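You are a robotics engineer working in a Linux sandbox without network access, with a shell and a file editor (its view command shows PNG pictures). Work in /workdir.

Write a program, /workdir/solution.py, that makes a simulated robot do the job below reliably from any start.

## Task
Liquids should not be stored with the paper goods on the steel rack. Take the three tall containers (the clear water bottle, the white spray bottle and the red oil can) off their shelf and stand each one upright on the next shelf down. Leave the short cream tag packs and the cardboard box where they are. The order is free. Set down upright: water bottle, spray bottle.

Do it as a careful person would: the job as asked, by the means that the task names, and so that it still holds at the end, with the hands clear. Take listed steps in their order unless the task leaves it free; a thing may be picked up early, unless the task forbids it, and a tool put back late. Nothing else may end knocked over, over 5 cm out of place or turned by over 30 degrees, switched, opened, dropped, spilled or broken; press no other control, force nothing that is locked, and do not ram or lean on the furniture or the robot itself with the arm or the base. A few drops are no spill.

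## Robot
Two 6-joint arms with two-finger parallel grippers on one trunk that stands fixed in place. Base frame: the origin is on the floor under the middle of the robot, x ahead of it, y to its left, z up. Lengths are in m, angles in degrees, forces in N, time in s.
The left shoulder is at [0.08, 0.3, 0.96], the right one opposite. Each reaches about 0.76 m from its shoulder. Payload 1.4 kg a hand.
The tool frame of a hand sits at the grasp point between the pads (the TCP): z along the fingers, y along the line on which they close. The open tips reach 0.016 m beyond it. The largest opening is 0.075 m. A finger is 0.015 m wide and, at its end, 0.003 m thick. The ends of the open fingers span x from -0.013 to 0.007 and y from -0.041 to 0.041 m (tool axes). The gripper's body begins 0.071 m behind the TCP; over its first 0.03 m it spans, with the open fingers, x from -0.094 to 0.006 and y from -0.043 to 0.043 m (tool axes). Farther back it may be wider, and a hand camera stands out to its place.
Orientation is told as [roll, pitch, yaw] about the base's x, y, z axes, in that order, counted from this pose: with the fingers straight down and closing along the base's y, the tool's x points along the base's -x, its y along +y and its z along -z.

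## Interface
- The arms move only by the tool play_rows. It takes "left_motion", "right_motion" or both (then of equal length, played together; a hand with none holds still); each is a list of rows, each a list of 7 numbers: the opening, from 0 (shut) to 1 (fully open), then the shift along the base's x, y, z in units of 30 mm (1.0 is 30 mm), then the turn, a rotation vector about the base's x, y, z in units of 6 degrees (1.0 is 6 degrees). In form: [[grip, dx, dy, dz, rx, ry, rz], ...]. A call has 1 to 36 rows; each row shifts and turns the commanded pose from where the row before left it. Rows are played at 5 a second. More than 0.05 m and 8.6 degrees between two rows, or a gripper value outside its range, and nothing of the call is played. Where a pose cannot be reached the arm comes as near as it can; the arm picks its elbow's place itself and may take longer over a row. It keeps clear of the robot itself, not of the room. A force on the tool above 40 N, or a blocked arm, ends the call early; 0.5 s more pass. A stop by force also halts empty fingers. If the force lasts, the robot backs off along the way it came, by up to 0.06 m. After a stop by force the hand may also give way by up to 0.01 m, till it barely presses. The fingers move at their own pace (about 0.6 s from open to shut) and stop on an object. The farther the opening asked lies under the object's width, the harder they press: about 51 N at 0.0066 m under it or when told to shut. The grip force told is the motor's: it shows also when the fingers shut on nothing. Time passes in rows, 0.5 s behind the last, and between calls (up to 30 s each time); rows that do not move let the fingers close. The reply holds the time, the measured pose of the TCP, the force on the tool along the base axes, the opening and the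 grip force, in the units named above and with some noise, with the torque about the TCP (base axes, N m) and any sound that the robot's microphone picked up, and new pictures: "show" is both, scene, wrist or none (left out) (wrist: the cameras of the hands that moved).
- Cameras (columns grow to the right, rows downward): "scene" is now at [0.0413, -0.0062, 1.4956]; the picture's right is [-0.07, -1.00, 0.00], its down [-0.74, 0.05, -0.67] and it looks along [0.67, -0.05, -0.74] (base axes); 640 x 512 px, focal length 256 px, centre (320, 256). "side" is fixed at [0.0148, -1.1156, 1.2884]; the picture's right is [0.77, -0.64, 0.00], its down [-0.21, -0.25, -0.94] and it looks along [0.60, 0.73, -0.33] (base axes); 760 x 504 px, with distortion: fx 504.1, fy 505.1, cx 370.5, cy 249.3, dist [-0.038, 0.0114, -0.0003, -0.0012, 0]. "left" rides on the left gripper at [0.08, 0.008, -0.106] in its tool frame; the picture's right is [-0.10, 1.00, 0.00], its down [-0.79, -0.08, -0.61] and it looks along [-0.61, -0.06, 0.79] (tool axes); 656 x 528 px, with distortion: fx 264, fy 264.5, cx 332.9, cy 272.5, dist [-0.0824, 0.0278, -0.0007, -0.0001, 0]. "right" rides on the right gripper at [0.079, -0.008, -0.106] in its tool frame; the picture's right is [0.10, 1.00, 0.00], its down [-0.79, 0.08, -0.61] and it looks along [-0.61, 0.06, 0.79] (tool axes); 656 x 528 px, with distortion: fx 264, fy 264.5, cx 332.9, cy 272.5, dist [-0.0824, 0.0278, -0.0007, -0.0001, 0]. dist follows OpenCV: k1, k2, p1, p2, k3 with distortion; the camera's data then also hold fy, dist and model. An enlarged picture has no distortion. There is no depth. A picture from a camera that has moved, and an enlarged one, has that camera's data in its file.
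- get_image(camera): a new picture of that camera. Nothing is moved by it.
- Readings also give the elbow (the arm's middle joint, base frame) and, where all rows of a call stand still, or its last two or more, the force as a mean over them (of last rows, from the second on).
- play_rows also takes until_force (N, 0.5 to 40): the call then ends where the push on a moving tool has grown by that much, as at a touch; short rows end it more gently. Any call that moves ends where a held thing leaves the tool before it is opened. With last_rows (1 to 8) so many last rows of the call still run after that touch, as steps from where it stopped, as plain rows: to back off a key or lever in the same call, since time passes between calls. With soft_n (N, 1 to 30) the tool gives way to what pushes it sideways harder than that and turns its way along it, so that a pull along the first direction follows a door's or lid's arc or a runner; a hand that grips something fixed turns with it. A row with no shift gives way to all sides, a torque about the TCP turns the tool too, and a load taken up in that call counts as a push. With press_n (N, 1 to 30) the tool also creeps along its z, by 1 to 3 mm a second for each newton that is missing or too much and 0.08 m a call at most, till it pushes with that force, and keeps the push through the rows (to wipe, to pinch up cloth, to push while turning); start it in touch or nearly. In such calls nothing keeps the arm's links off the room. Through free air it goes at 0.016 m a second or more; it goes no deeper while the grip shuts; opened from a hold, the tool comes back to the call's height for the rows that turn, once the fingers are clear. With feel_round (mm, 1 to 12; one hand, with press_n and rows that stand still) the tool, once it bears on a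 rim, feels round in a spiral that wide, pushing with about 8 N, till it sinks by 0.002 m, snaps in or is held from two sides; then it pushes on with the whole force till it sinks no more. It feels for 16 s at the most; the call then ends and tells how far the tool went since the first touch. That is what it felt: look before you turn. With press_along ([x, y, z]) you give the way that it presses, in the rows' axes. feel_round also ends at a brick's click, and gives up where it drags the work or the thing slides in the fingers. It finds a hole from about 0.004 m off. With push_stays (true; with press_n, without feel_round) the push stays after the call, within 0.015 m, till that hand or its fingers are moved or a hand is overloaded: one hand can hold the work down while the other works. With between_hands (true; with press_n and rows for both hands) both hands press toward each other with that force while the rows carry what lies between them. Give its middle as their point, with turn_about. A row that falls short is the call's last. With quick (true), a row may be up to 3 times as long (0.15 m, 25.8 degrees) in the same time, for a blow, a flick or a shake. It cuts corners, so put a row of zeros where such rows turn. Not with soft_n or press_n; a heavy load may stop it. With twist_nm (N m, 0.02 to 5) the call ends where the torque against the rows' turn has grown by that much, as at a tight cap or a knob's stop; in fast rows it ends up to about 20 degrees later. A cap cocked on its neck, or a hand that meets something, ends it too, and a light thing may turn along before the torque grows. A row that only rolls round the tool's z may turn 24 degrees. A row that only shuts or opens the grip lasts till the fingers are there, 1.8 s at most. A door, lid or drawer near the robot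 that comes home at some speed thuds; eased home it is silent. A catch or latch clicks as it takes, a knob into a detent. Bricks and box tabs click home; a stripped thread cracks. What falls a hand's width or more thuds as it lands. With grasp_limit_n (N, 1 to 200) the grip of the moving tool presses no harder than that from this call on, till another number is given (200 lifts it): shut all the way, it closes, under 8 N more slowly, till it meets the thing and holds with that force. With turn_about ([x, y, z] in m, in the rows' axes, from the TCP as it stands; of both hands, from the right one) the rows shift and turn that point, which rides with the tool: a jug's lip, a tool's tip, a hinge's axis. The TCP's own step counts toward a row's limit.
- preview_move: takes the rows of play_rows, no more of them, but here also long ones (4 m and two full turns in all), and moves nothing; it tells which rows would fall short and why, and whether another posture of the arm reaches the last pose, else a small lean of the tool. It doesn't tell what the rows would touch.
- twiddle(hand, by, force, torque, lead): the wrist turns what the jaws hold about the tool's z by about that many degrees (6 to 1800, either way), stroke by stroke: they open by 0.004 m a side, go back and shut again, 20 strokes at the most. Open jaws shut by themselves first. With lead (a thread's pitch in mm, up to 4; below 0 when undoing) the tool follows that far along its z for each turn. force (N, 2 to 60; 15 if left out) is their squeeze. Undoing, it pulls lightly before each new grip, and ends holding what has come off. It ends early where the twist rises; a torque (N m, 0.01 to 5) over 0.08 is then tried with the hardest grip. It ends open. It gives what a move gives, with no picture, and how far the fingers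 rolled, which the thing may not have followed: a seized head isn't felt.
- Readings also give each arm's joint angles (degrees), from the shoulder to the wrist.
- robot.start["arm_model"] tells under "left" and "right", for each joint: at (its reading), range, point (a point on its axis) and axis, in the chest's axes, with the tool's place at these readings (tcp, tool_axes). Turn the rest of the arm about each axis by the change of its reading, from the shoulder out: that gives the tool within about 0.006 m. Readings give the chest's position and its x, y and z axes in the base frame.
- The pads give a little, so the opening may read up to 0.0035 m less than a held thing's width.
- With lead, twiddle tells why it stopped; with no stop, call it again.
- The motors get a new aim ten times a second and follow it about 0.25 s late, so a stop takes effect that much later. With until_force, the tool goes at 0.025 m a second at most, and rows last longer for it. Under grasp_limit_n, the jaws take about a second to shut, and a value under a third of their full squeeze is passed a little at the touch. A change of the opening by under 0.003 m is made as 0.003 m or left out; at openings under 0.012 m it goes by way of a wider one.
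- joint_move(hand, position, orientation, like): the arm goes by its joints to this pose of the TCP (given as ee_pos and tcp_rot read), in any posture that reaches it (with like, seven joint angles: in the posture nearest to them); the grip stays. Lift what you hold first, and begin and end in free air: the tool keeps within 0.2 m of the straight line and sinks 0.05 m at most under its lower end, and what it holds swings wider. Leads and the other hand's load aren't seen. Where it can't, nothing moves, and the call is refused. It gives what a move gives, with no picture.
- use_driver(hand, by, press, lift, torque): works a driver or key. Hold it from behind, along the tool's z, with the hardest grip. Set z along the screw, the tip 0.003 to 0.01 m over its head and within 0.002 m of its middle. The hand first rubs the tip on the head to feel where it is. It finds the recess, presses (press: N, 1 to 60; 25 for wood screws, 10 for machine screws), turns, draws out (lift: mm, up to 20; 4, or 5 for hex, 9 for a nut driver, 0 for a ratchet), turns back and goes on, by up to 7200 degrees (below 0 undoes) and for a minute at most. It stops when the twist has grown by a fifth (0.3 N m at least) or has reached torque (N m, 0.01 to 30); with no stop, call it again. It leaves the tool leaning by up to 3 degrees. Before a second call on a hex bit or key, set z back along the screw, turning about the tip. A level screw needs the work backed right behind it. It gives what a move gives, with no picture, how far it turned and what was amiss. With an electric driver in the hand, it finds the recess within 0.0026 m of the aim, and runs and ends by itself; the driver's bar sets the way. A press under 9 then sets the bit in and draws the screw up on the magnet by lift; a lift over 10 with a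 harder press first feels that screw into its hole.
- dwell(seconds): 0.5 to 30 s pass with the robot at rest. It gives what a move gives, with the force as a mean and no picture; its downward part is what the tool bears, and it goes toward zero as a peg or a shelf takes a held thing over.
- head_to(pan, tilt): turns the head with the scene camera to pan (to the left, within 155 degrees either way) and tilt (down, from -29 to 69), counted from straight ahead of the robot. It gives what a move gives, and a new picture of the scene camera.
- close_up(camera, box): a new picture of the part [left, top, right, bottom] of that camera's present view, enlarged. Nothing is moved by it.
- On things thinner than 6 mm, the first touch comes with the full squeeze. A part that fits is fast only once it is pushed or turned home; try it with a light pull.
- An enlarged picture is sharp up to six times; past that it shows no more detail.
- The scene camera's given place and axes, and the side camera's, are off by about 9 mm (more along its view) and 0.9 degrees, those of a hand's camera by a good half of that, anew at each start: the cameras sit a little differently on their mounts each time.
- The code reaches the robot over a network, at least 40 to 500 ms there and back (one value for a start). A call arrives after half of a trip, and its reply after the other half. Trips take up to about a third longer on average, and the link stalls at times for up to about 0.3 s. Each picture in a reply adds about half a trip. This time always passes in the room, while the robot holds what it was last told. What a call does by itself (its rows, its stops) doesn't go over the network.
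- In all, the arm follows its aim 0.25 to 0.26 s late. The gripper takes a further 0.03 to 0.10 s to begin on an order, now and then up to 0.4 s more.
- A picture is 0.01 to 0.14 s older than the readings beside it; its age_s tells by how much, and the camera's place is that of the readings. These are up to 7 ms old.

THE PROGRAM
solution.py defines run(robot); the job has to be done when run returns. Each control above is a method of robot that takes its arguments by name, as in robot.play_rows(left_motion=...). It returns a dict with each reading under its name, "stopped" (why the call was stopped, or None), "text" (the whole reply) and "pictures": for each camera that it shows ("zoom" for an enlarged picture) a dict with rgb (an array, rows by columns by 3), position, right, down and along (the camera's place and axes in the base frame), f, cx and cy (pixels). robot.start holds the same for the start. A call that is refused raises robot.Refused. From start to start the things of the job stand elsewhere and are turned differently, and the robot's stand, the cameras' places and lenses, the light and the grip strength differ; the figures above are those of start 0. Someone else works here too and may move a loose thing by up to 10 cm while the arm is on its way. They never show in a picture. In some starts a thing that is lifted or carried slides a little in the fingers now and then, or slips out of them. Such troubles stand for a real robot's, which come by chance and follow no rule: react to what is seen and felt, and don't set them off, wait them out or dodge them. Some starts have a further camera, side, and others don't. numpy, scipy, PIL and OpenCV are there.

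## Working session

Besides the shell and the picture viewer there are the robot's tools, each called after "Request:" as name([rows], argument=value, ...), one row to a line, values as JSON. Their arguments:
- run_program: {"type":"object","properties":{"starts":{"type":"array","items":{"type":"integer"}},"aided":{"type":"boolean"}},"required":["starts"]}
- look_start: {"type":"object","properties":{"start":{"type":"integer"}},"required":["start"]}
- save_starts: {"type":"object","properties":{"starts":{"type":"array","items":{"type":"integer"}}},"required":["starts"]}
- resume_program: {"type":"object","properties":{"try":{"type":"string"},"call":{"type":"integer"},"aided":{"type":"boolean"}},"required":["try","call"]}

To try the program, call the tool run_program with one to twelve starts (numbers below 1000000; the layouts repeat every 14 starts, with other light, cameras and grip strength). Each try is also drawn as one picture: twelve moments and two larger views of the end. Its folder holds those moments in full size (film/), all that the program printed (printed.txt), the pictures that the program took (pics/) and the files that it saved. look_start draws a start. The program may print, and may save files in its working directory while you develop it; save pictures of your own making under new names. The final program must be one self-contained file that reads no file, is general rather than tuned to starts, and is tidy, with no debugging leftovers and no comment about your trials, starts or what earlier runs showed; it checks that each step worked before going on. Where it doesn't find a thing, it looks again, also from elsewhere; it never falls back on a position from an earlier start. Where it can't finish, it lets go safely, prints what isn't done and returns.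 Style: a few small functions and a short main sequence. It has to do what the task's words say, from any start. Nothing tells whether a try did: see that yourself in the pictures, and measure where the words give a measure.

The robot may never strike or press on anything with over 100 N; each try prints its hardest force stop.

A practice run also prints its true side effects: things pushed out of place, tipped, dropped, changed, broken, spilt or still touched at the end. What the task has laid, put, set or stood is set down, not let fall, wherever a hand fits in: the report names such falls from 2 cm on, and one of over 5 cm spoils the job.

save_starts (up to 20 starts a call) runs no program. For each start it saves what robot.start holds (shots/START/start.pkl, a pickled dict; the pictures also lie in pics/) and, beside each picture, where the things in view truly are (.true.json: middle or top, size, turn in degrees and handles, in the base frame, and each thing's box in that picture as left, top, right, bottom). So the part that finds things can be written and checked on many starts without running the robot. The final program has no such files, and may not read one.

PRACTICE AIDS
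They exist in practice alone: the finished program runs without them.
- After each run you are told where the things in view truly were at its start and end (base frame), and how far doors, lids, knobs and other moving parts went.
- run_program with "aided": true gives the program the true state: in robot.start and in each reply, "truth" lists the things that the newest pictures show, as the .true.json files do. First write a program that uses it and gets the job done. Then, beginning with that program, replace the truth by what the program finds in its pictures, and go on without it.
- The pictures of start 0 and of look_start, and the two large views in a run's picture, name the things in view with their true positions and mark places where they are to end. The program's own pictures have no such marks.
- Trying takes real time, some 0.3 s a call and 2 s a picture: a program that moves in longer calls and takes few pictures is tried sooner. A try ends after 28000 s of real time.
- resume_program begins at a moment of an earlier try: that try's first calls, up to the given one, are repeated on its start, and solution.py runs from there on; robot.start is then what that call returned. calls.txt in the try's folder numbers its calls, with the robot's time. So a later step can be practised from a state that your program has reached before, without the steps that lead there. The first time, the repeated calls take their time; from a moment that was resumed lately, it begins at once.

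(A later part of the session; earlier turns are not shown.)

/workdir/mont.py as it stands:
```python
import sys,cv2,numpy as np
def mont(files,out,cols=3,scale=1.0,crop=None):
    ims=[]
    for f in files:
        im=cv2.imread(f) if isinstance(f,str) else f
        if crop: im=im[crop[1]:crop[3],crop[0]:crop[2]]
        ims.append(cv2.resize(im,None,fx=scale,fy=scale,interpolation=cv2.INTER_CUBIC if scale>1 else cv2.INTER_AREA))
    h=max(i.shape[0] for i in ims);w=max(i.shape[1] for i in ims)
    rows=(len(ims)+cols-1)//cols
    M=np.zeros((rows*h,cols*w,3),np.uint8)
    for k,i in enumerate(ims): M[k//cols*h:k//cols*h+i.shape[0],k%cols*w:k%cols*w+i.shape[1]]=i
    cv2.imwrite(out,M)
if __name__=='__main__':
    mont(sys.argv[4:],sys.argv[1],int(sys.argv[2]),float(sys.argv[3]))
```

View /workdir/v/a.png

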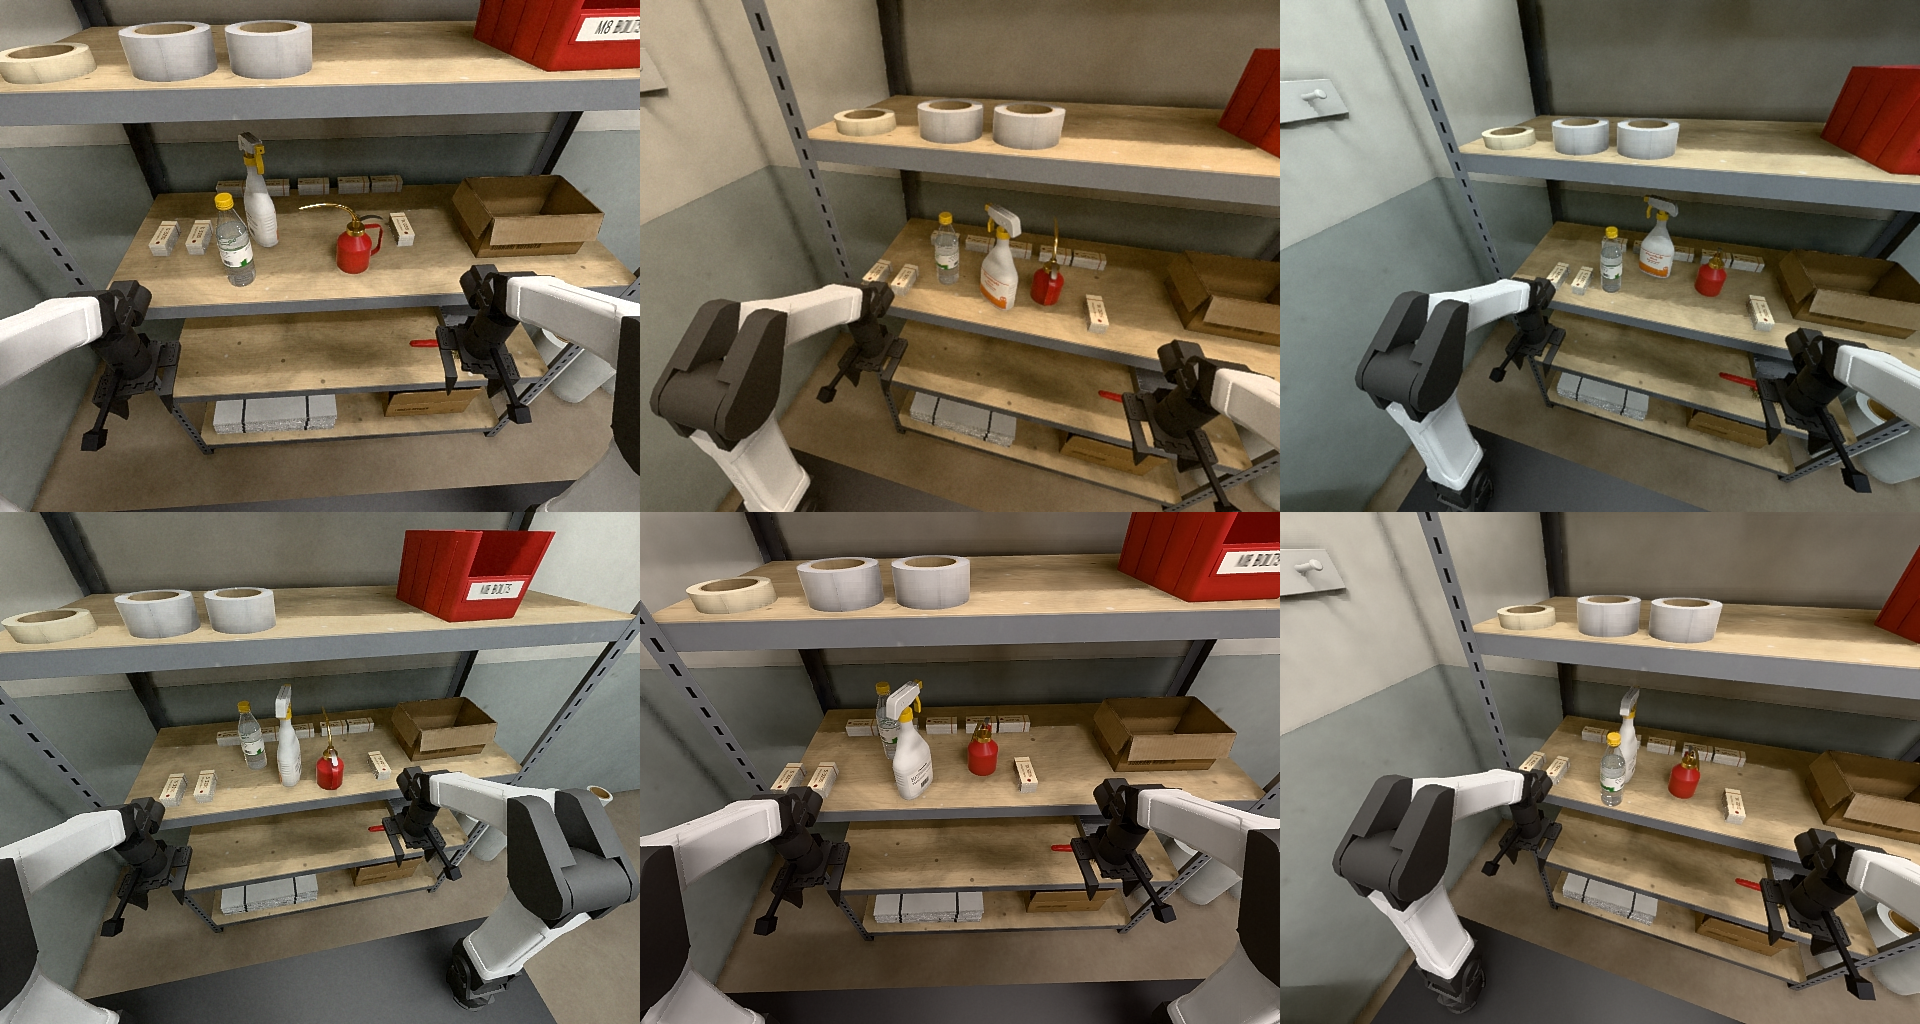

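View /workdir/v/c.png

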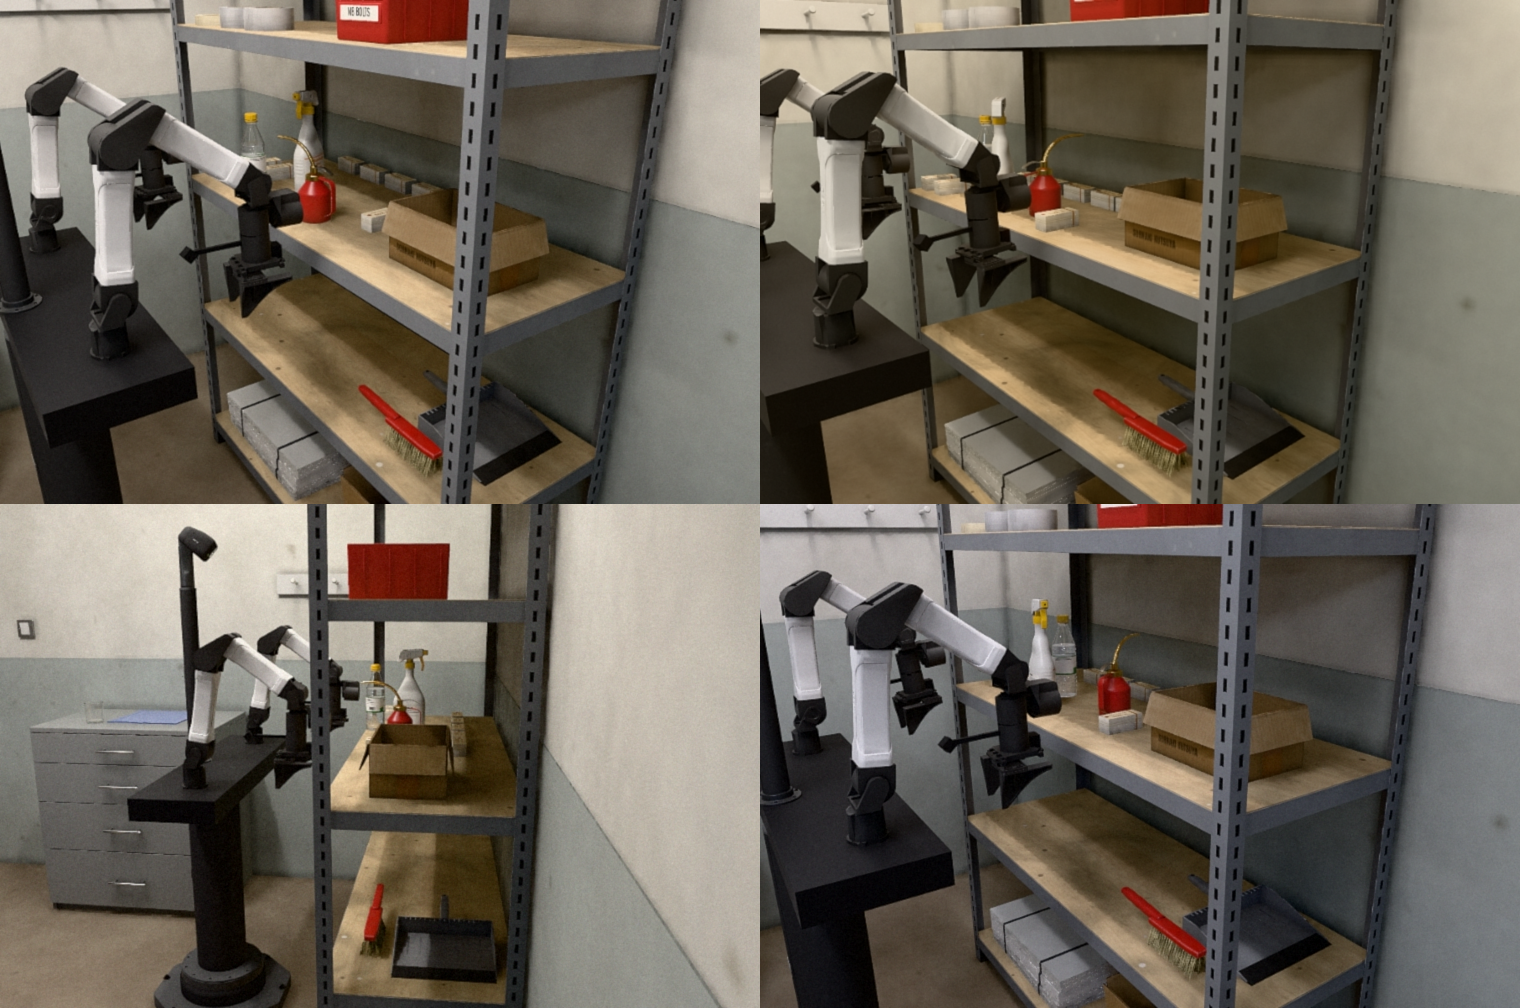

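```bash
cd /workdir; cat > solution.py <<'E'
import numpy as np, pickle
def run(robot):
    s=robot.start
    log=[s]
    T={t['name']:t for t in (s['truth'] if isinstance(s['truth'],list) else s['truth']['things'])} if not isinstance(s['truth'],dict) or 'things' in s['truth'] else None
    print(s['truth'])
    r=robot.head_to(pan=0,tilt=42); log.append(r)
    print(r['text'])
    def proj(p,c):
        d=np.array(p)-c['position']
        return c['cx']+c['f']*d@c['right']/(d@c['along']), c['cy']+c['f']*d@c['down']/(d@c['along'])
    c=r['pictures']['scene']
    for n in ['water bottle','spray bottle','oil can']:
        u,v=proj(T[n]['centre'],c); h=c['f']*0.22
        z=robot.close_up(camera='scene',box=[int(u-h),int(v-h),int(u+h),int(v+h)]); log.append(z)
        print(z['text'], z['pictures']['zoom']['rgb'].shape)
    if 'side' in s['pictures']:
        c=s['pictures']['side']
        u,v=proj(T['spray bottle']['centre'],c); h=90
        z=robot.close_up(camera='side',box=[int(u-h),int(v-h*0.7),int(u+h),int(v+h)]); log.append(z)
    pickle.dump(log,open('log.pkl','wb'))
E
```

```text
(no output)
```

Request:
run_program(starts=[1], aided=true)

```text
start 1: the program ran to its end; ended at 3 s after 5 calls; force stops 0; side effects: none; picture: runs/002_start1/film.png
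truly, at the start (base frame, m): water bottle middle [0.567, 0.147, 1.054], turned 124.0 degrees; fourth rack shelf top [0.715, -0.15, 0.524], turned -90.0 degrees; spray bottle middle [0.709, 0.107, 1.083], turned 29.0 degrees; oil can middle [0.592, -0.082, 1.041], turned -77.0 degrees; small tag pack middle [0.697, 0.265, 0.966], turned -3.0 degrees; extra large tag pack middle [0.697, -0.245, 0.966], turned 3.0 degrees; small tag pack middle [0.697, 0.35, 0.966], turned -4.0 degrees; lid middle [0.567, 0.147, 1.158], turned 124.0 degrees
truly, at the end (base frame, m): water bottle middle [0.567, 0.147, 1.054], turned 124.0 degrees; fourth rack shelf top [0.715, -0.15, 0.524], turned -90.0 degrees; spray bottle middle [0.709, 0.107, 1.083], turned 29.0 degrees; oil can middle [0.592, -0.082, 1.041], turned -77.0 degrees; small tag pack middle [0.697, 0.265, 0.966], turned -3.0 degrees; extra large tag pack middle [0.697, -0.245, 0.966], turned 3.0 degrees; small tag pack middle [0.697, 0.35, 0.966], turned -4.0 degrees; lid middle [0.567, 0.147, 1.158], turned 124.0 degrees
[{'name': 'water bottle', 'centre': [0.567, 0.147, 1.054], 'size': [0.064, 0.064, 0.213], 'yaw': 124.0, 'tilt': 0, 'foot_top_z': [0.948, 1.161]}, {'name': 'fourth rack shelf', 'top': [0.715, -0.15, 0.524], 'size': [1.116, 0.426], 'yaw': -90.0}, {'name': 'spray bottle', 'centre': [0.709, 0.107, 1.083], 'size': [0.111, 0.058, 0.27], 'yaw': 29.0, 'tilt': 0, 'foot_top_z': [0.948, 1.218]}, {'name': 'oil can', 'centre': [0.592, -0.082, 1.041], 'size': [0.186, 0.078, 0.186], 'yaw': -77.0, 'tilt': 0, 'foot_top_z': [0.948, 1.134], 'handles': [[0.613, -0.171, 1.008]]}, {'name': 'small tag pack', 'centre': [0.697, 0.265, 0.966], 'size': [0.092, 0.039, 0.036], 'yaw': -3.0, 'tilt': 0, 'foot_top_z': [0.948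, 0.984]}, {'name': 'extra large tag pack', 'centre': [0.697, -0.245, 0.966], 'size': [0.092, 0.039, 0.036], 'yaw': 3.0, 'tilt': 0, 'foot_top_z': [0.948, 0.984]}, {'name': 'small tag pack', 'centre': [0.697, 0.35, 0.966], 'size': [0.092, 0.039, 0.036], 'yaw': -4.0, 'tilt': 0, 'foot_top_z': [0.948, 0.984]}, {'name': 'lid', 'centre': [0.567, 0.147, 1.158], 'size': [0.032, 0.032, 0.013], 'yaw': 124.0, 'tilt': 0, 'foot_top_z': [1.151, 1.164]}]
clock: 1.2
left_ee_pos: [0.3055, 0.3004, 0.8851]
left_tcp_rot: [-0.5, 0.0, 0.0]
left_wrist_force: [0.2, 0.2, -0.9]
left_wrist_torque: [0.03, -0.02, 0.0]
left_width: 0.075
left_gripper_force: 0.1
left_joint angles: [-0.3, 7.9, 0.0, 118.2, 53.9, 89.5, -0.3]
left_elbow: [0.116, 0.3, 1.222]
right_ee_pos: [0.3059, -0.2996, 0.8845]
right_tcp_rot: [0.6, -0.1, 0.2]
right_wrist_force: [0.2, 0.9, 0.4]
right_wrist_torque: [0.0, -0.01, -0.03]
right_width: 0.075
right_gripper_force: 0.1
right_joint angles: [-0.3, 8.0, 0.0, 118.3, 53.6, 89.4, -0.4]
right_elbow: [0.117, -0.2999, 1.2211]
chest position: [0.0001, -0.0002, 0.96]
chest axes: [[1.0, 0.0, 0.0], [0.0, 1.0, 0.0], [0.0, 0.0, 1.0]]
head pan, tilt: [0.0, 41.9]
3.51 times; it has an f, cx and cy of its own (512, 640, 3)
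3.53 times; it has an f, cx and cy of its own (512, 640, 3)
3.53 times; it has an f, cx and cy of its own (512, 640, 3)
```

```bash
cd /workdir; ls -R runs/002_start1; cat runs/002_start1/calls.txt; cat runs/002_start1/pics/*zoom*.json | head; python3 mont.py v/a.png 2 1 runs/002_start1/pics/*zoom*.png
```

```text
runs/002_start1:
calls.txt
film
film.png
log.pkl
pics
printed.txt
solution.py

runs/002_start1/film:
00_0s.png
01_0s.png
02_0s.png
03_1s.png
04_1s.png
05_1s.png
06_1s.png
07_1s.png
08_1s.png
09_3s.png
10_3s.png
11_3s.png

runs/002_start1/pics:
000_left.json
000_left.png
000_right.json
000_right.png
000_scene.json
000_scene.png
000_side.json
000_side.png
001_scene.json
001_scene.png
002_zoom.json
002_zoom.png
003_zoom.json
003_zoom.png
004_zoom.json
004_zoom.png
005_zoom.json
005_zoom.png
1 1.2 s head_to
2 1.5 s close_up
3 1.9 s close_up
4 2.2 s close_up
5 2.5 s close_up
{"position": [0.0472, -0.0001, 1.5049], "right": [-0.0002, -1.0, 0.0], "down": [-0.6682, 0.0002, -0.744], "along": [0.744, -0.0002, -0.6682], "f": 1158.9, "cx": 570.7, "cy": 277.0, "age_s": 0.036}{"position": [0.0472, -0.0001, 1.5049], "right": [-0.0002, -1.0, 0.0], "down": [-0.6682, 0.0002, -0.744], "along": [0.744, -0.0002, -0.6682], "f": 1166.9, "cx": 484.2, "cy": 452.0, "age_s": 0.033}{"position": [0.0472, -0.0001, 1.5049], "right": [-0.0002, -1.0, 0.0], "down": [-0.6682, 0.0002, -0.744], "along": [0.744, -0.0002, -0.6682], "f": 1166.9, "cx": 187.6, "cy": 289.5, "age_s": 0.029}{"position": [-0.148, -1.3842, 1.4533], "right": [0.8187, -0.5742, 0.0], "down": [-0.2129, -0.3035, -0.9287], "along": [0.5333, 0.7604, -0.3707], "f": 2137.3, "cx": 572.9, "cy": 571.1, "age_s": 0.052}
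```

View /workdir/v/a.png

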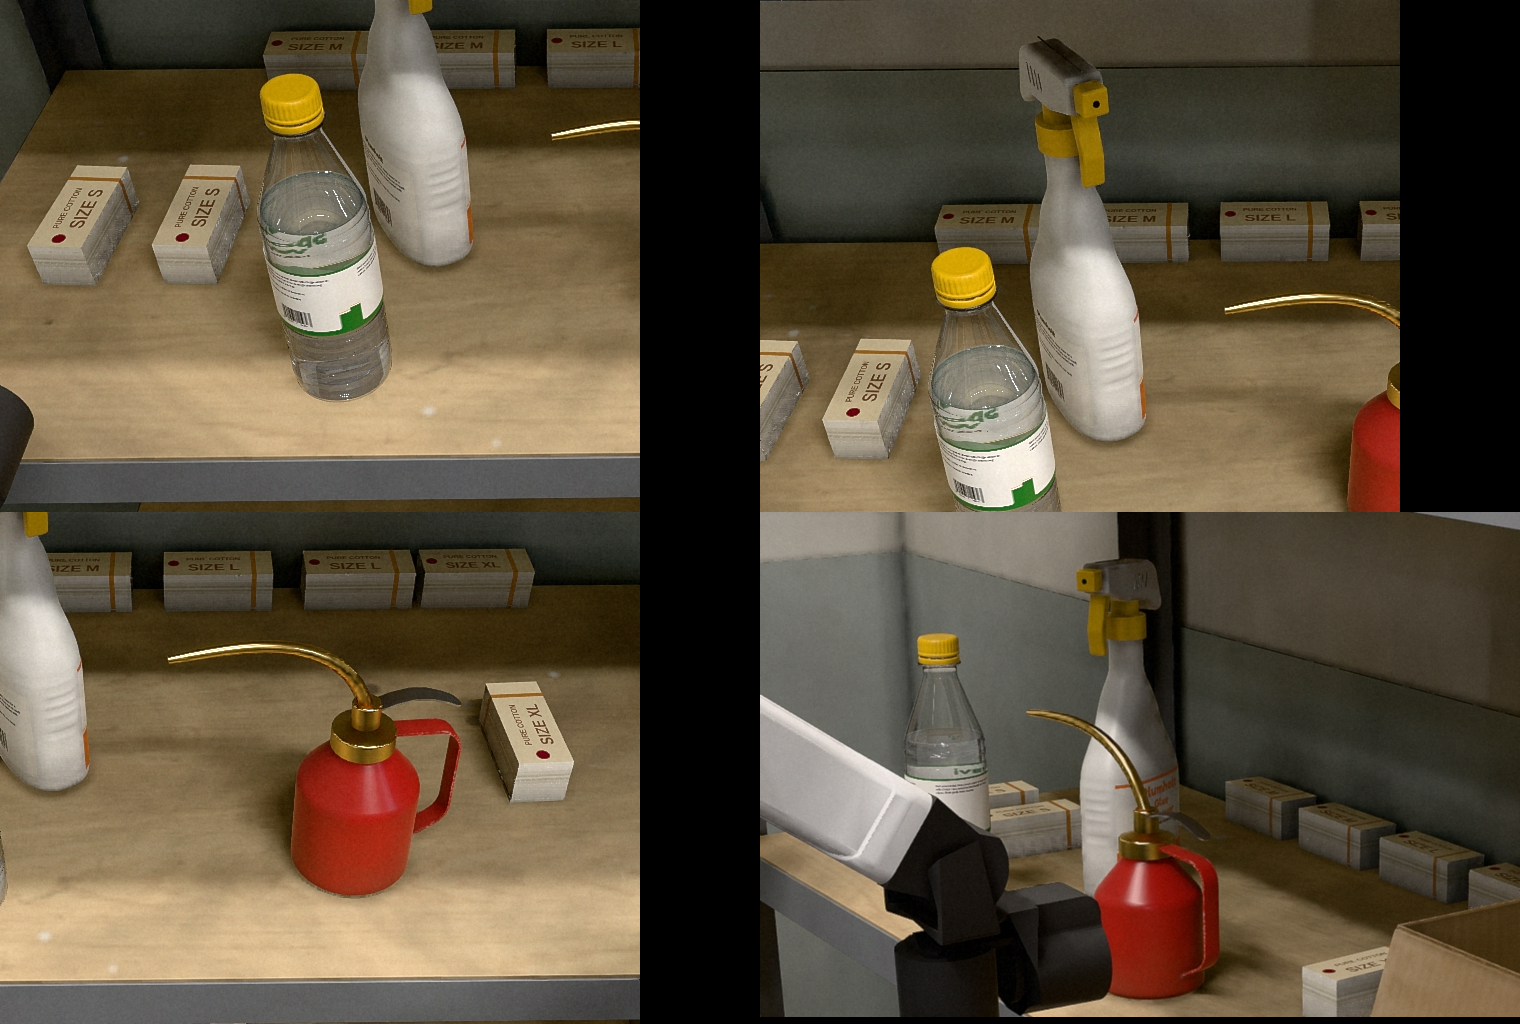

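```bash
cd /workdir; cat > kin0.py <<'E'
import pickle,numpy as np
from scipy.spatial.transform import Rotation as Rot
np.set_printoptions(precision=4,suppress=True)
def fk(m,q):
    P=[np.array(p,float) for p in m['point']]; A=[np.array(a,float) for a in m['axis']]
    t=np.array(m['tcp']); R=np.array(m['tool_axes']).T
    for i in range(7):
        if np.linalg.norm(A[i])<.5: continue
        r=Rot.from_rotvec(A[i]/np.linalg.norm(A[i])*np.radians(q[i]-m['at'][i])).as_matrix()
        for j in range(i+1,7):
            P[j]=P[i]+r@(P[j]-P[i]); A[j]=r@A[j]
        t=P[i]+r@(t-P[i]); R=r@R
    return P,A,t,R
for st in (0,5,9):
  s=pickle.load(open(f'shots/{st}/start.pkl','rb'))
  for h in ('left','right'):
    P,A,t,R=fk(s['arm_model'][h],[0,0,0,90,0,90,0])
    print(h);print(np.array(P).T);print(np.array(A).T);print(t);print(R)
  break
E
python3 kin0.py
```

```text
left
[[ 0.06    0.08    0.08    0.08    0.325   0.399   0.4343]
 [ 0.3     0.3     0.3     0.3     0.3     0.3     0.3   ]
 [-0.0409 -0.     -0.      0.264   0.324   0.3634  0.324 ]]
[[ 0.      0.      0.      0.      0.     -0.     -1.    ]
 [ 0.      1.      0.      1.      1.      0.      0.    ]
 [-1.      0.      0.      0.     -0.      1.     -0.0001]]
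[0.5653 0.3    0.28  ]
[[ 0.      0.0001  1.    ]
 [-0.0001  1.     -0.    ]
 [-1.     -0.0001  0.0001]]
right
[[ 0.06    0.08    0.08    0.08    0.3251  0.3991  0.4344]
 [-0.3    -0.2999 -0.2999 -0.3    -0.2999 -0.3    -0.3   ]
 [-0.0409  0.      0.      0.264   0.324   0.3635  0.324 ]]
[[ 0.     -0.0001  0.     -0.0001 -0.0001  0.      1.    ]
 [ 0.      1.      0.      1.      1.      0.      0.0001]
 [ 1.      0.      0.     -0.      0.     -1.     -0.0001]]
[ 0.5653 -0.2999  0.2799]
[[-0.0001 -0.0001  1.    ]
 [ 0.      1.      0.0001]
 [-1.     -0.     -0.0001]]
```

```bash
cd /workdir; mkdir -p src; cat > src/base0.py <<'E'
import numpy as np, pickle, cv2
from scipy.spatial.transform import Rotation as Rot
np.set_printoptions(precision=4,suppress=True,linewidth=200)
DOWN=np.diag([-1.,1,-1])
LEVEL=np.array([[0,0,1.],[0,1,0],[-1,0,0]])
def turn(seq,*deg): return Rot.from_euler(seq,deg if len(deg)>1 else deg[0],degrees=True).as_matrix()
def aim(yaw,pitch,roll=0): return turn('ZYX',yaw,pitch,roll)@LEVEL
def pose(r,h): return np.array(r[h+'_ee_pos']), turn('xyz',*r[h+'_tcp_rot'])@DOWN
def ypr(R): return Rot.from_matrix(R@LEVEL.T).as_euler('ZYX',degrees=True)
def ik(h,p,R):
    w5=p-R@np.array([.044,0,.1663]); base=np.array([.06,.3 if h=='left' else -.3,.96])
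    d=w5-base; a1=np.arctan2(d[1],d[0])
    M=turn('z',-np.degrees(a1))@R@LEVEL.T
    t,a5,a6=Rot.from_matrix(M).as_euler('YZX')
    r=np.hypot(d[0],d[1])-.02-.074*np.cos(t); z=d[2]+.074*np.sin(t)
    L=np.hypot(r,z); L2=np.hypot(.245,.06)
    c=(.264**2+L*L-L2*L2)/(2*.264*L)
    if abs(c)>1: return None
    a2=np.arctan2(r,z)-np.arccos(c)
    f=np.arctan2(r-.264*np.sin(a2),z-.264*np.cos(a2))%(2*np.pi)
    q3=f-a2+np.arctan2(.06,.245)
    return np.degrees([a1,a2,q3,t+np.pi/2-a2-q3,a5,a6])
LOG=[]
class Hand:
    def __init__(s,robot,h):
        s.robot,s.h=robot,h; s.p,s.R=pose(robot.start,h); s.g=1.
    def rows(s,p,R,step=.03,ang=6,g=None):
        g=s.g if g is None else g
        rv=Rot.from_matrix(R@s.R.T).as_rotvec(degrees=True); d=np.array(p)-s.p
        n=int(max(1,np.ceil(np.linalg.norm(d)/step),np.ceil(np.linalg.norm(rv)/ang)))
        s.p,s.R,s.g=np.array(p,float),R,g
        return [[g,*(d/n/.03),*(rv/n/6)]]*n
    def go(s,p,R,step=.03,ang=6,g=None,**kw):
        rows=s.rows(p,R,step,ang,g)
        while rows:
            r=s.robot.play_rows(**{s.h+'_motion':[[float(x) for x in w] for w in rows[:36]]},**kw); rows=rows[36:]
            if r['stopped']: break
        P,Q=pose(r,s.h)
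        print(s.h,'cmd',s.p,ypr(s.R).round(1),'err mm',((P-s.p)*1000).round(1),'rot',Rot.from_matrix(Q@s.R.T).as_rotvec(degrees=True).round(1),'F',r[s.h+'_wrist_force'],'w',r[s.h+'_width'],r['stopped'],'\n    q',r[s.h+'_joint angles'],ik(s.h,P,Q))
        LOG.append(r); return r
def proj(p,c):
    d=np.array(p)-c['position']
    return c['cx']+c['f']*d@c['right']/(d@c['along']), c['cy']+c['f']*d@c['down']/(d@c['along'])
def zoom(robot,cam,c,p,size):
    u,v=proj(p,c); h=c['f']*size/2/((np.array(p)-c['position'])@c['along'])
    z=robot.close_up(camera=cam,box=[int(u-h*1.25),int(v-h),int(u+h*1.25),int(v+h)]); LOG.append(z); return z
E
cat > src/e1.py <<'E'
def run(robot):
    s=robot.start; LOG.append(s)
    r=robot.head_to(pan=0,tilt=50); LOG.append(r); c=r['pictures']['scene']
    R=Hand(robot,'right'); L=Hand(robot,'left')
    R.go([.32,-.3,1.0],aim(0,60))
    R.go([.32,-.3,1.0],aim(0,60))
    r=R.go([.42,-.2,1.15],aim(20,10),show='wrist'); print(r['text'])
    R.go([.42,-.2,1.15],aim(20,10))
    R.go([.33,-.0,1.2],aim(90,0))
    R.go([.33,-.0,1.2],aim(90,0))
    zoom(robot,'scene',c,[.33,-.09,1.22],.28)
    R.go([.33,-.0,1.2],aim(90,0,90))
    zoom(robot,'scene',c,[.33,-.09,1.2],.28)
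    R.go([.33,-.0,1.2],aim(90,0,45))
    zoom(robot,'scene',c,[.33,-.09,1.2],.28)
    R.go([.33,-.0,1.2],aim(90,0,-45))
    zoom(robot,'scene',c,[.33,-.09,1.2],.28)
    R.go([.33,-.0,1.2],aim(90,0,-45),g=0)
    zoom(robot,'scene',c,[.33,-.09,1.2],.28)
    R.go([.33,-.0,1.2],aim(90,0,-115),g=1)
    zoom(robot,'scene',c,[.33,-.09,1.2],.28)
    R.go([.42,-.2,1.15],aim(20,10))
    R.go([.44,-.12,1.12],aim(10,25),show='both')
    r=robot.get_image(camera='side'); LOG.append(r)
    pickle.dump(LOG,open('log.pkl','wb'))
E
cat src/base0.py src/e1.py > solution.py; python3 -c "
from solution import *
for p,R in [([.32,-.3,1.0],aim(0,60)),([.42,-.2,1.15],aim(20,10)),([.33,-.0,1.2],aim(90,0)),([.33,-.0,1.2],aim(90,0,90)),([.33,-.0,1.2],aim(90,0,-115)),([.3062,-.3024,.8845],aim(0,90))]: print(ik('right',np.array(p),R))
"
```

```text
[  0.     -20.6783 119.1815  51.4967   0.       0.    ]
[ 12.3247 -27.8438 122.0804   5.852    7.5581  -1.3406]
[ 26.3439  -9.5583 107.9357  -8.3774  63.6561   0.    ]
[ 23.0641  -0.8288 110.0431 -19.2143  66.9359  90.    ]
[  30.1564  -17.234   127.9953  -20.7612   59.8436 -115.    ]
[ -0.4738   8.0976 118.1729  53.7294   0.      -0.4738]
```

Request:
run_program(starts=[4], aided=true)

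```text
start 4: the program ran to its end; ended at 36 s after 21 calls; force stops 0; side effects: none; picture: runs/003_start4/film.png
truly, at the start (base frame, m): water bottle middle [0.572, 0.178, 1.054], turned 129.0 degrees; fourth rack shelf top [0.715, -0.15, 0.524], turned -90.0 degrees; spray bottle middle [0.635, 0.018, 1.083], turned 88.0 degrees; oil can middle [0.584, -0.12, 1.041], turned -2.0 degrees; small tag pack middle [0.617, 0.265, 0.966], turned -3.0 degrees; small tag pack middle [0.617, 0.35, 0.966], turned -4.0 degrees; extra large tag pack middle [0.617, -0.245, 0.966], turned 3.0 degrees; lid middle [0.572, 0.178, 1.158], turned 129.0 degrees
truly, at the end (base frame, m): water bottle middle [0.572, 0.178, 1.054], turned 129.0 degrees; fourth rack shelf top [0.715, -0.15, 0.524], turned -90.0 degrees; spray bottle middle [0.635, 0.018, 1.083], turned 88.0 degrees; oil can middle [0.584, -0.12, 1.041], turned -2.0 degrees; spray bottle trigger middle [0.633, -0.019, 1.173], turned to -0.0 degrees (shut 0.0, open 20.0); extra large tag pack middle [0.617, -0.245, 0.966], turned 3.0 degrees; small tag pack middle [0.617, 0.265, 0.966], turned -3.0 degrees; small tag pack middle [0.617, 0.35, 0.966], turned -4.0 degrees; lid middle [0.572, 0.178, 1.158], turned 129.0 degrees; duct tape middle [0.576, 0.036, 1.396], turned -77.0 degrees; large tag pack middle [0.837, -0.15, 0.966], turned -90.0 degrees; duct tape middle [0.575, 0.171, 1.396], turned -84.0 degrees; large tag pack middle [0.837, -0.03, 0.966], turned -90.0 degrees; extra large tag pack middle [0.837, -0.25, 0.966], turned -90.0 degrees
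truly, parts that move: spray bottle trigger turns from 0 (shut) to 20 (open) degrees: -0 at the start, -0 to -0 on the way, -0 at the end
ght joints allow a turn about the tool's z of: [120.0, -110.0]
chest position: [0.0001, -0.0002, 0.9599]
chest axes: [[1.0, 0.0, 0.0], [0.0, 1.0, 0.0], [0.0, 0.0, 1.0]]
head pan, tilt: [0.1, 50.0]
right cmd [ 0.42 -0.2   1.15] [20. 10.  0.] err mm [-1.5 -1.4  2.8] rot [ 0.4 -0.1 -0.4] F [0.6, -0.7, 1.8] w 0.075 None 
    q [12.2, -28.3, 0.0, 121.8, 6.3, 82.7, -0.9] [ 12.2292 -28.2544 121.8334   6.295    7.2934  -0.9032]
right cmd [ 0.33 -0.    1.2 ] [90.  0.  0.] err mm [-0.5 -1.3 -2.2] rot [-0.2  0.2 -0.6] F [-2.8, -2.0, -2.7] w 0.075 None 
    q [26.3, -10.1, 0.0, 108.5, -7.9, 26.9, -0.3] [ 26.333  -10.0886 108.5551  -7.9321  63.0664  -0.2993]
right cmd [ 0.33 -0.    1.2 ] [90.  0.  0.] err mm [-0.5 -1.3 -2.1] rot [-0.2  0.2 -0.6] F [-3.8, -1.4, -1.9] w 0.075 None 
    q [26.3, -10.1, 0.0, 108.5, -7.9, 27.0, -0.3] [ 26.3349 -10.0867 108.5198  -7.8802  63.0644  -0.3278]
right cmd [ 0.33 -0.    1.2 ] [90.  0. 90.] err mm [-1.6  0.6  6.2] rot [ 0.2 -1.2  0. ] F [-0.5, 0.7, 1.7] w 0.075 None 
    q [23.2, -1.2, 0.0, 109.1, -18.4, 23.3, 89.3] [ 23.2627  -1.2031 109.0684 -18.3717  66.7406  89.2652]
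right cmd [ 0.33 -0.    1.2 ] [90.  0. 45.] err mm [ 2.9  0.  -5.8] rot [-0.1  1.2  0.2] F [0.9, 0.2, -2.2] w 0.075 None 
    q [23.7, -2.8, 0.0, 106.1, -12.9, 23.5, 45.8] [ 23.6884  -2.8294 106.1672 -12.9762  66.4727  45.8683]
right cmd [ 0.33 -0.    1.2 ] [ 90.   0. -45.] err mm [2.2 0.2 0.2] rot [-0.4  0.8  0.1] F [2.5, 0.2, 1.6] w 0.075 None 
    q [29.0, -15.1, 0.0, 114.6, -8.6, 28.9, -45.0] [ 28.9957 -15.1348 114.5223  -8.5211  61.1316 -44.9572]
right cmd [ 0.33 -0.    1.2 ] [ 90.   0. -45.] err mm [ 2.1  0.3 -1.7] rot [-0.4  0.4  0.2] F [2.6, -0.2, 0.3] w 0.0 None 
    q [29.0, -15.2, 0.0, 115.2, -9.2, 28.9, -45.2] [ 29.0287 -15.217  115.149   -9.205   61.1254 -45.2356]
right cmd [ 0.33 -0.    1.2 ] [  90.    0. -115.] err mm [-1.9  0.5  4.3] rot [ 0.1 -0.2 -0.2] F [0.5, -0.7, -0.3] w 0.075 None 
    q [30.5, -17.7, 0.0, 127.5, -20.0, 30.6, -115.0] [  30.5256  -17.7231  127.4907  -19.9449   59.3169 -115.0475]
right cmd [ 0.42 -0.2   1.15] [20. 10.  0.] err mm [-2.   1.9 -0.9] rot [-0.4 -0.5  0.4] F [-2.7, -1.3, -2.9] w 0.075 None 
    q [12.8, -28.4, 0.0, 122.9, 5.2, 82.5, -1.8] [ 12.7673 -28.3606 122.8375   5.2927   7.4791  -1.8135]
right cmd [ 0.44 -0.12  1.12] [10. 25.  0.] err mm [-1.5 -1.5  0.3] rot [-0.3 -0.5  0.2] F [-3.2, -4.1, -4.2] w 0.075 None 
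    q [32.2, -9.3, 0.0, 103.5, 22.1, 110.1, 9.3] [ 32.168   -9.2919 103.5188  22.0749 -20.0558   9.2083]
```

```bash
cd /workdir; cat runs/003_start4/printed.txt | head -40; ls runs/003_start4/pics/*.png; python3 mont.py v/a.png 3 1 runs/003_start4/pics/*zoom*.png;  python3 mont.py v/b.png 2 1 runs/003_start4/pics/0[0-9][1-9]_right.png runs/003_start4/pics/020_*.png runs/003_start4/pics/021_side.png
```

```text
right cmd [ 0.32 -0.3   1.  ] [ 0. 60.  0.] err mm [-1.5  0.1 -2.4] rot [-0.   0.8  0.1] F [5.0, -0.1, 1.6] w 0.075 None 
    q [0.0, -20.3, 0.0, 119.3, 51.8, 89.9, -0.1] [  0.0068 -20.3176 119.2447  51.8729   0.0455  -0.0814]
right cmd [ 0.32 -0.3   1.  ] [ 0. 60.  0.] err mm [-0.9 -0.3 -1.4] rot [-0.   0.3  0.1] F [2.1, 0.5, 1.1] w 0.075 None 
    q [0.0, -20.6, 0.0, 119.3, 51.6, 89.9, -0.1] [ -0.1005 -20.6291 119.3726  51.5567   0.0994  -0.1742]
right cmd [ 0.42 -0.2   1.15] [20. 10.  0.] err mm [-1.4 -2.3  3.1] rot [ 0.4 -0.1 -0.5] F [-1.3, -2.6, 0.7] w 0.075 None 
    q [12.1, -28.3, 0.0, 121.8, 6.3, 82.7, -0.9] [ 12.0622 -28.2707 121.7718   6.3744   7.3595  -0.9148]
clock: 6.6
left_ee_pos: [0.3064, 0.3001, 0.885]
left_tcp_rot: [0.4, -0.2, -0.5]
left_wrist_force: [-0.5, -0.3, -0.4]
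left_wrist_torque: [-0.04, -0.01, 0.01]
left_width: 0.075
left_gripper_force: 0.0
left_joint angles: [0.3, 7.8, 0.0, 118.3, 53.6, 90.4, -0.2]
left_elbow: [0.116, 0.3, 1.222]
right_ee_pos: [0.4186, -0.2023, 1.1531]
right_tcp_rot: [2.1, -80.2, 17.4]
right_wrist_force: [-1.3, -2.6, 0.7]
right_wrist_torque: [0.05, 0.12, -0.05]
right_width: 0.075
right_gripper_force: 0.1
right_joint angles: [12.1, -28.3, 0.0, 121.8, 6.3, 82.7, -0.9]
right_elbow: [-0.0429, -0.322, 1.1929]
right joints allow a turn about the tool's z of: [120.0, -110.0]
chest position: [0.0001, -0.0002, 0.9599]
chest axes: [[1.0, 0.0, 0.0], [0.0, 1.0, 0.0], [0.0, 0.0, 1.0]]
head pan, tilt: [0.1, 50.0]
right cmd [ 0.42 -0.2   1.15] [20. 10.  0.] err mm [-1.5 -1.4  2.8] rot [ 0.4 -0.1 -0.4] F [0.6, -0.7, 1.8] w 0.075 None 
    q [12.2, -28.3, 0.0, 121.8, 6.3, 82.7, -0.9] [ 12.2292 -28.2544 121.8334   6.295    7.2934  -0.9032]
right cmd [ 0.33 -0.    1.2 ] [90.  0.  0.] err mm [-0.5 -1.3 -2.2] rot [-0.2  0.2 -0.6] F [-2.8, -2.0, -2.7] w 0.075 None 
    q [26.3, -10.1, 0.0, 108.5, -7.9, 26.9, -0.3] [ 26.333  -10.0886 108.5551  -7.9321  63.0664  -0.2993]
right cmd [ 0.33 -0.    1.2 ] [90.  0.  0.] err mm [-0.5 -1.3 -2.1] rot [-0.2  0.2 -0.6] F [-3.8, -1.4, -1.9] w 0.075 None 
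    q [26.3, -10.1, 0.0, 108.5, -7.9, 27.0, -0.3] [ 26.3349 -10.0867 108.5198  -7.8802  63.0644  -0.3278]
right cmd [ 0.33 -0.    1.2 ] [90.  0. 90.] err mm [-1.6  0.6  6.2] rot [ 0.2 -1.2  0. ] F [-0.5, 0.7, 1.7] w 0.075 None 
    q [23.2, -1.2, 0.0, 109.1, -18.4, 23.3, 89.3] [ 23.2627  -1.2031 109.0684 -18.3717  66.7406  89.2652]
right cmd [ 0.33 -0.    1.2 ] [90.  0. 45.] err mm [ 2.9  0.  -5.8] rot [-0.1  1.2  0.2] F [0.9, 0.2, -2.2] w 0.075 None 
    q [23.7, -2.8, 0.0, 106.1, -12.9, 23.5, 45.8] [ 23.6884  -2.8294 106.1672 -12.9762  66.4727  45.8683]
right cmd [ 0.33 -0.    1.2 ] [ 90.   0. -45.] err mm [2.2 0.2 0.2] rot [-0.4  0.8  0.1] F [2.5, 0.2, 1.6] w 0.075 None 
    q [29.0, -15.1, 0.0, 114.6, -8.6, 28.9, -45.0] [ 28.9957 -15.1348 114.5223  -8.5211  61.1316 -44.9572]
right cmd [ 0.33 -0.    1.2 ] [ 90.   0. -45.] err mm [ 2.1  0.3 -1.7] rot [-0.4  0.4  0.2] F [2.6, -0.2, 0.3] w 0.0 None 
runs/003_start4/pics/000_left.png
runs/003_start4/pics/000_right.png
runs/003_start4/pics/000_scene.png
runs/003_start4/pics/000_side.png
runs/003_start4/pics/001_scene.png
runs/003_start4/pics/004_right.png
runs/003_start4/pics/010_zoom.png
runs/003_start4/pics/012_zoom.png
runs/003_start4/pics/015_zoom.png
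runs/003_start4/pics/017_zoom.png
runs/003_start4/pics/020_zoom.png
runs/003_start4/pics/022_zoom.png
runs/003_start4/pics/025_right.png
runs/003_start4/pics/025_scene.png
runs/003_start4/pics/026_side.png[ WARN:0@0.043] global loadsave.cpp:275 findDecoder imread_('runs/003_start4/pics/021_side.png'): can't open/read file: check file path/integrity
Traceback (most recent call last):
  File "/workdir/mont.py", line 14, in <module>
    mont(sys.argv[4:],sys.argv[1],int(sys.argv[2]),float(sys.argv[3]))
    ~~~~^^^^^^^^^^^^^^^^^^^^^^^^^^^^^^^^^^^^^^^^^^^^^^^^^^^^^^^^^^^^^^
  File "/workdir/mont.py", line 7, in mont
    ims.append(cv2.resize(im,None,fx=scale,fy=scale,interpolation=cv2.INTER_CUBIC if scale>1 else cv2.INTER_AREA))
               ~~~~~~~~~~^^^^^^^^^^^^^^^^^^^^^^^^^^^^^^^^^^^^^^^^^^^^^^^^^^^^^^^^^^^^^^^^^^^^^^^^^^^^^^^^^^^^^^^^
cv2.error: OpenCV(4.12.0) /io/opencv/modules/imgproc/src/resize.cpp:4208: error: (-215:Assertion failed) !ssize.empty() in function 'resize'
```

View /workdir/v/a.png

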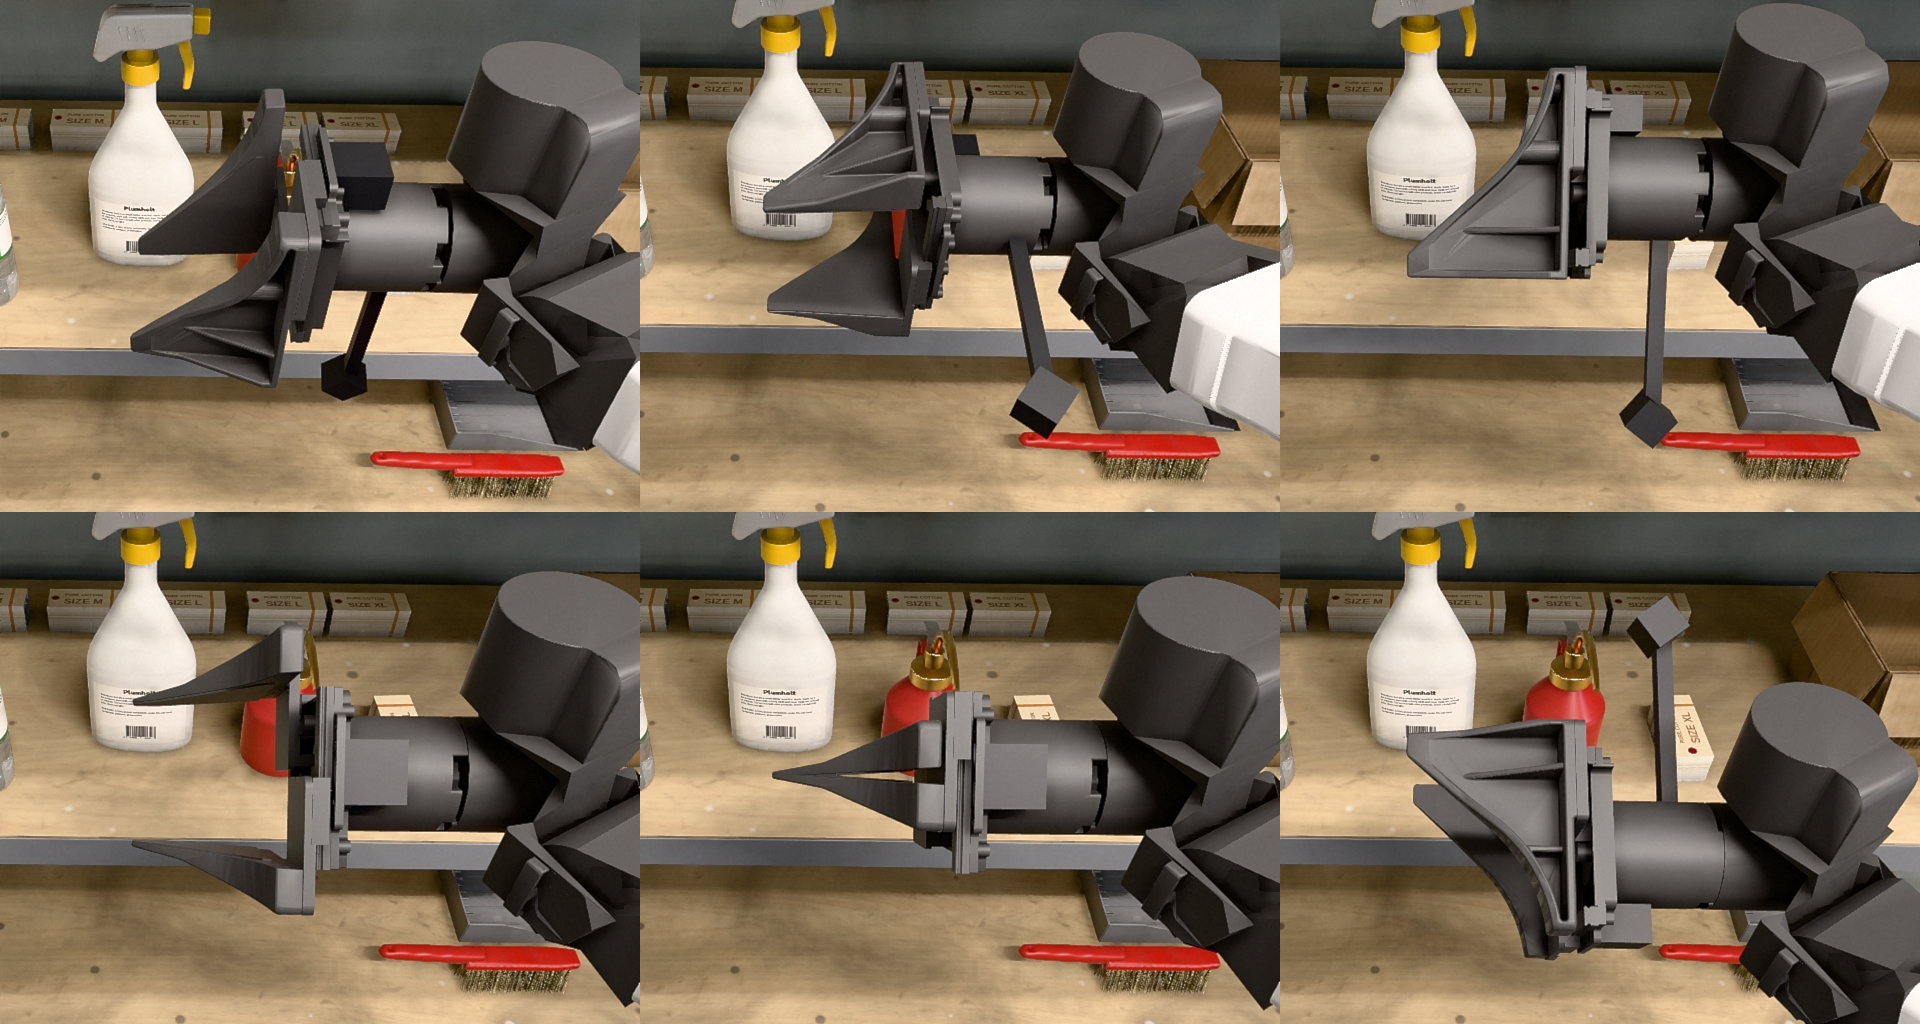

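```bash
cd /workdir; python3 mont.py v/b.png 2 1 runs/003_start4/pics/{004_right,025_right,025_scene,026_side}.png
```

```text
(no output)
```

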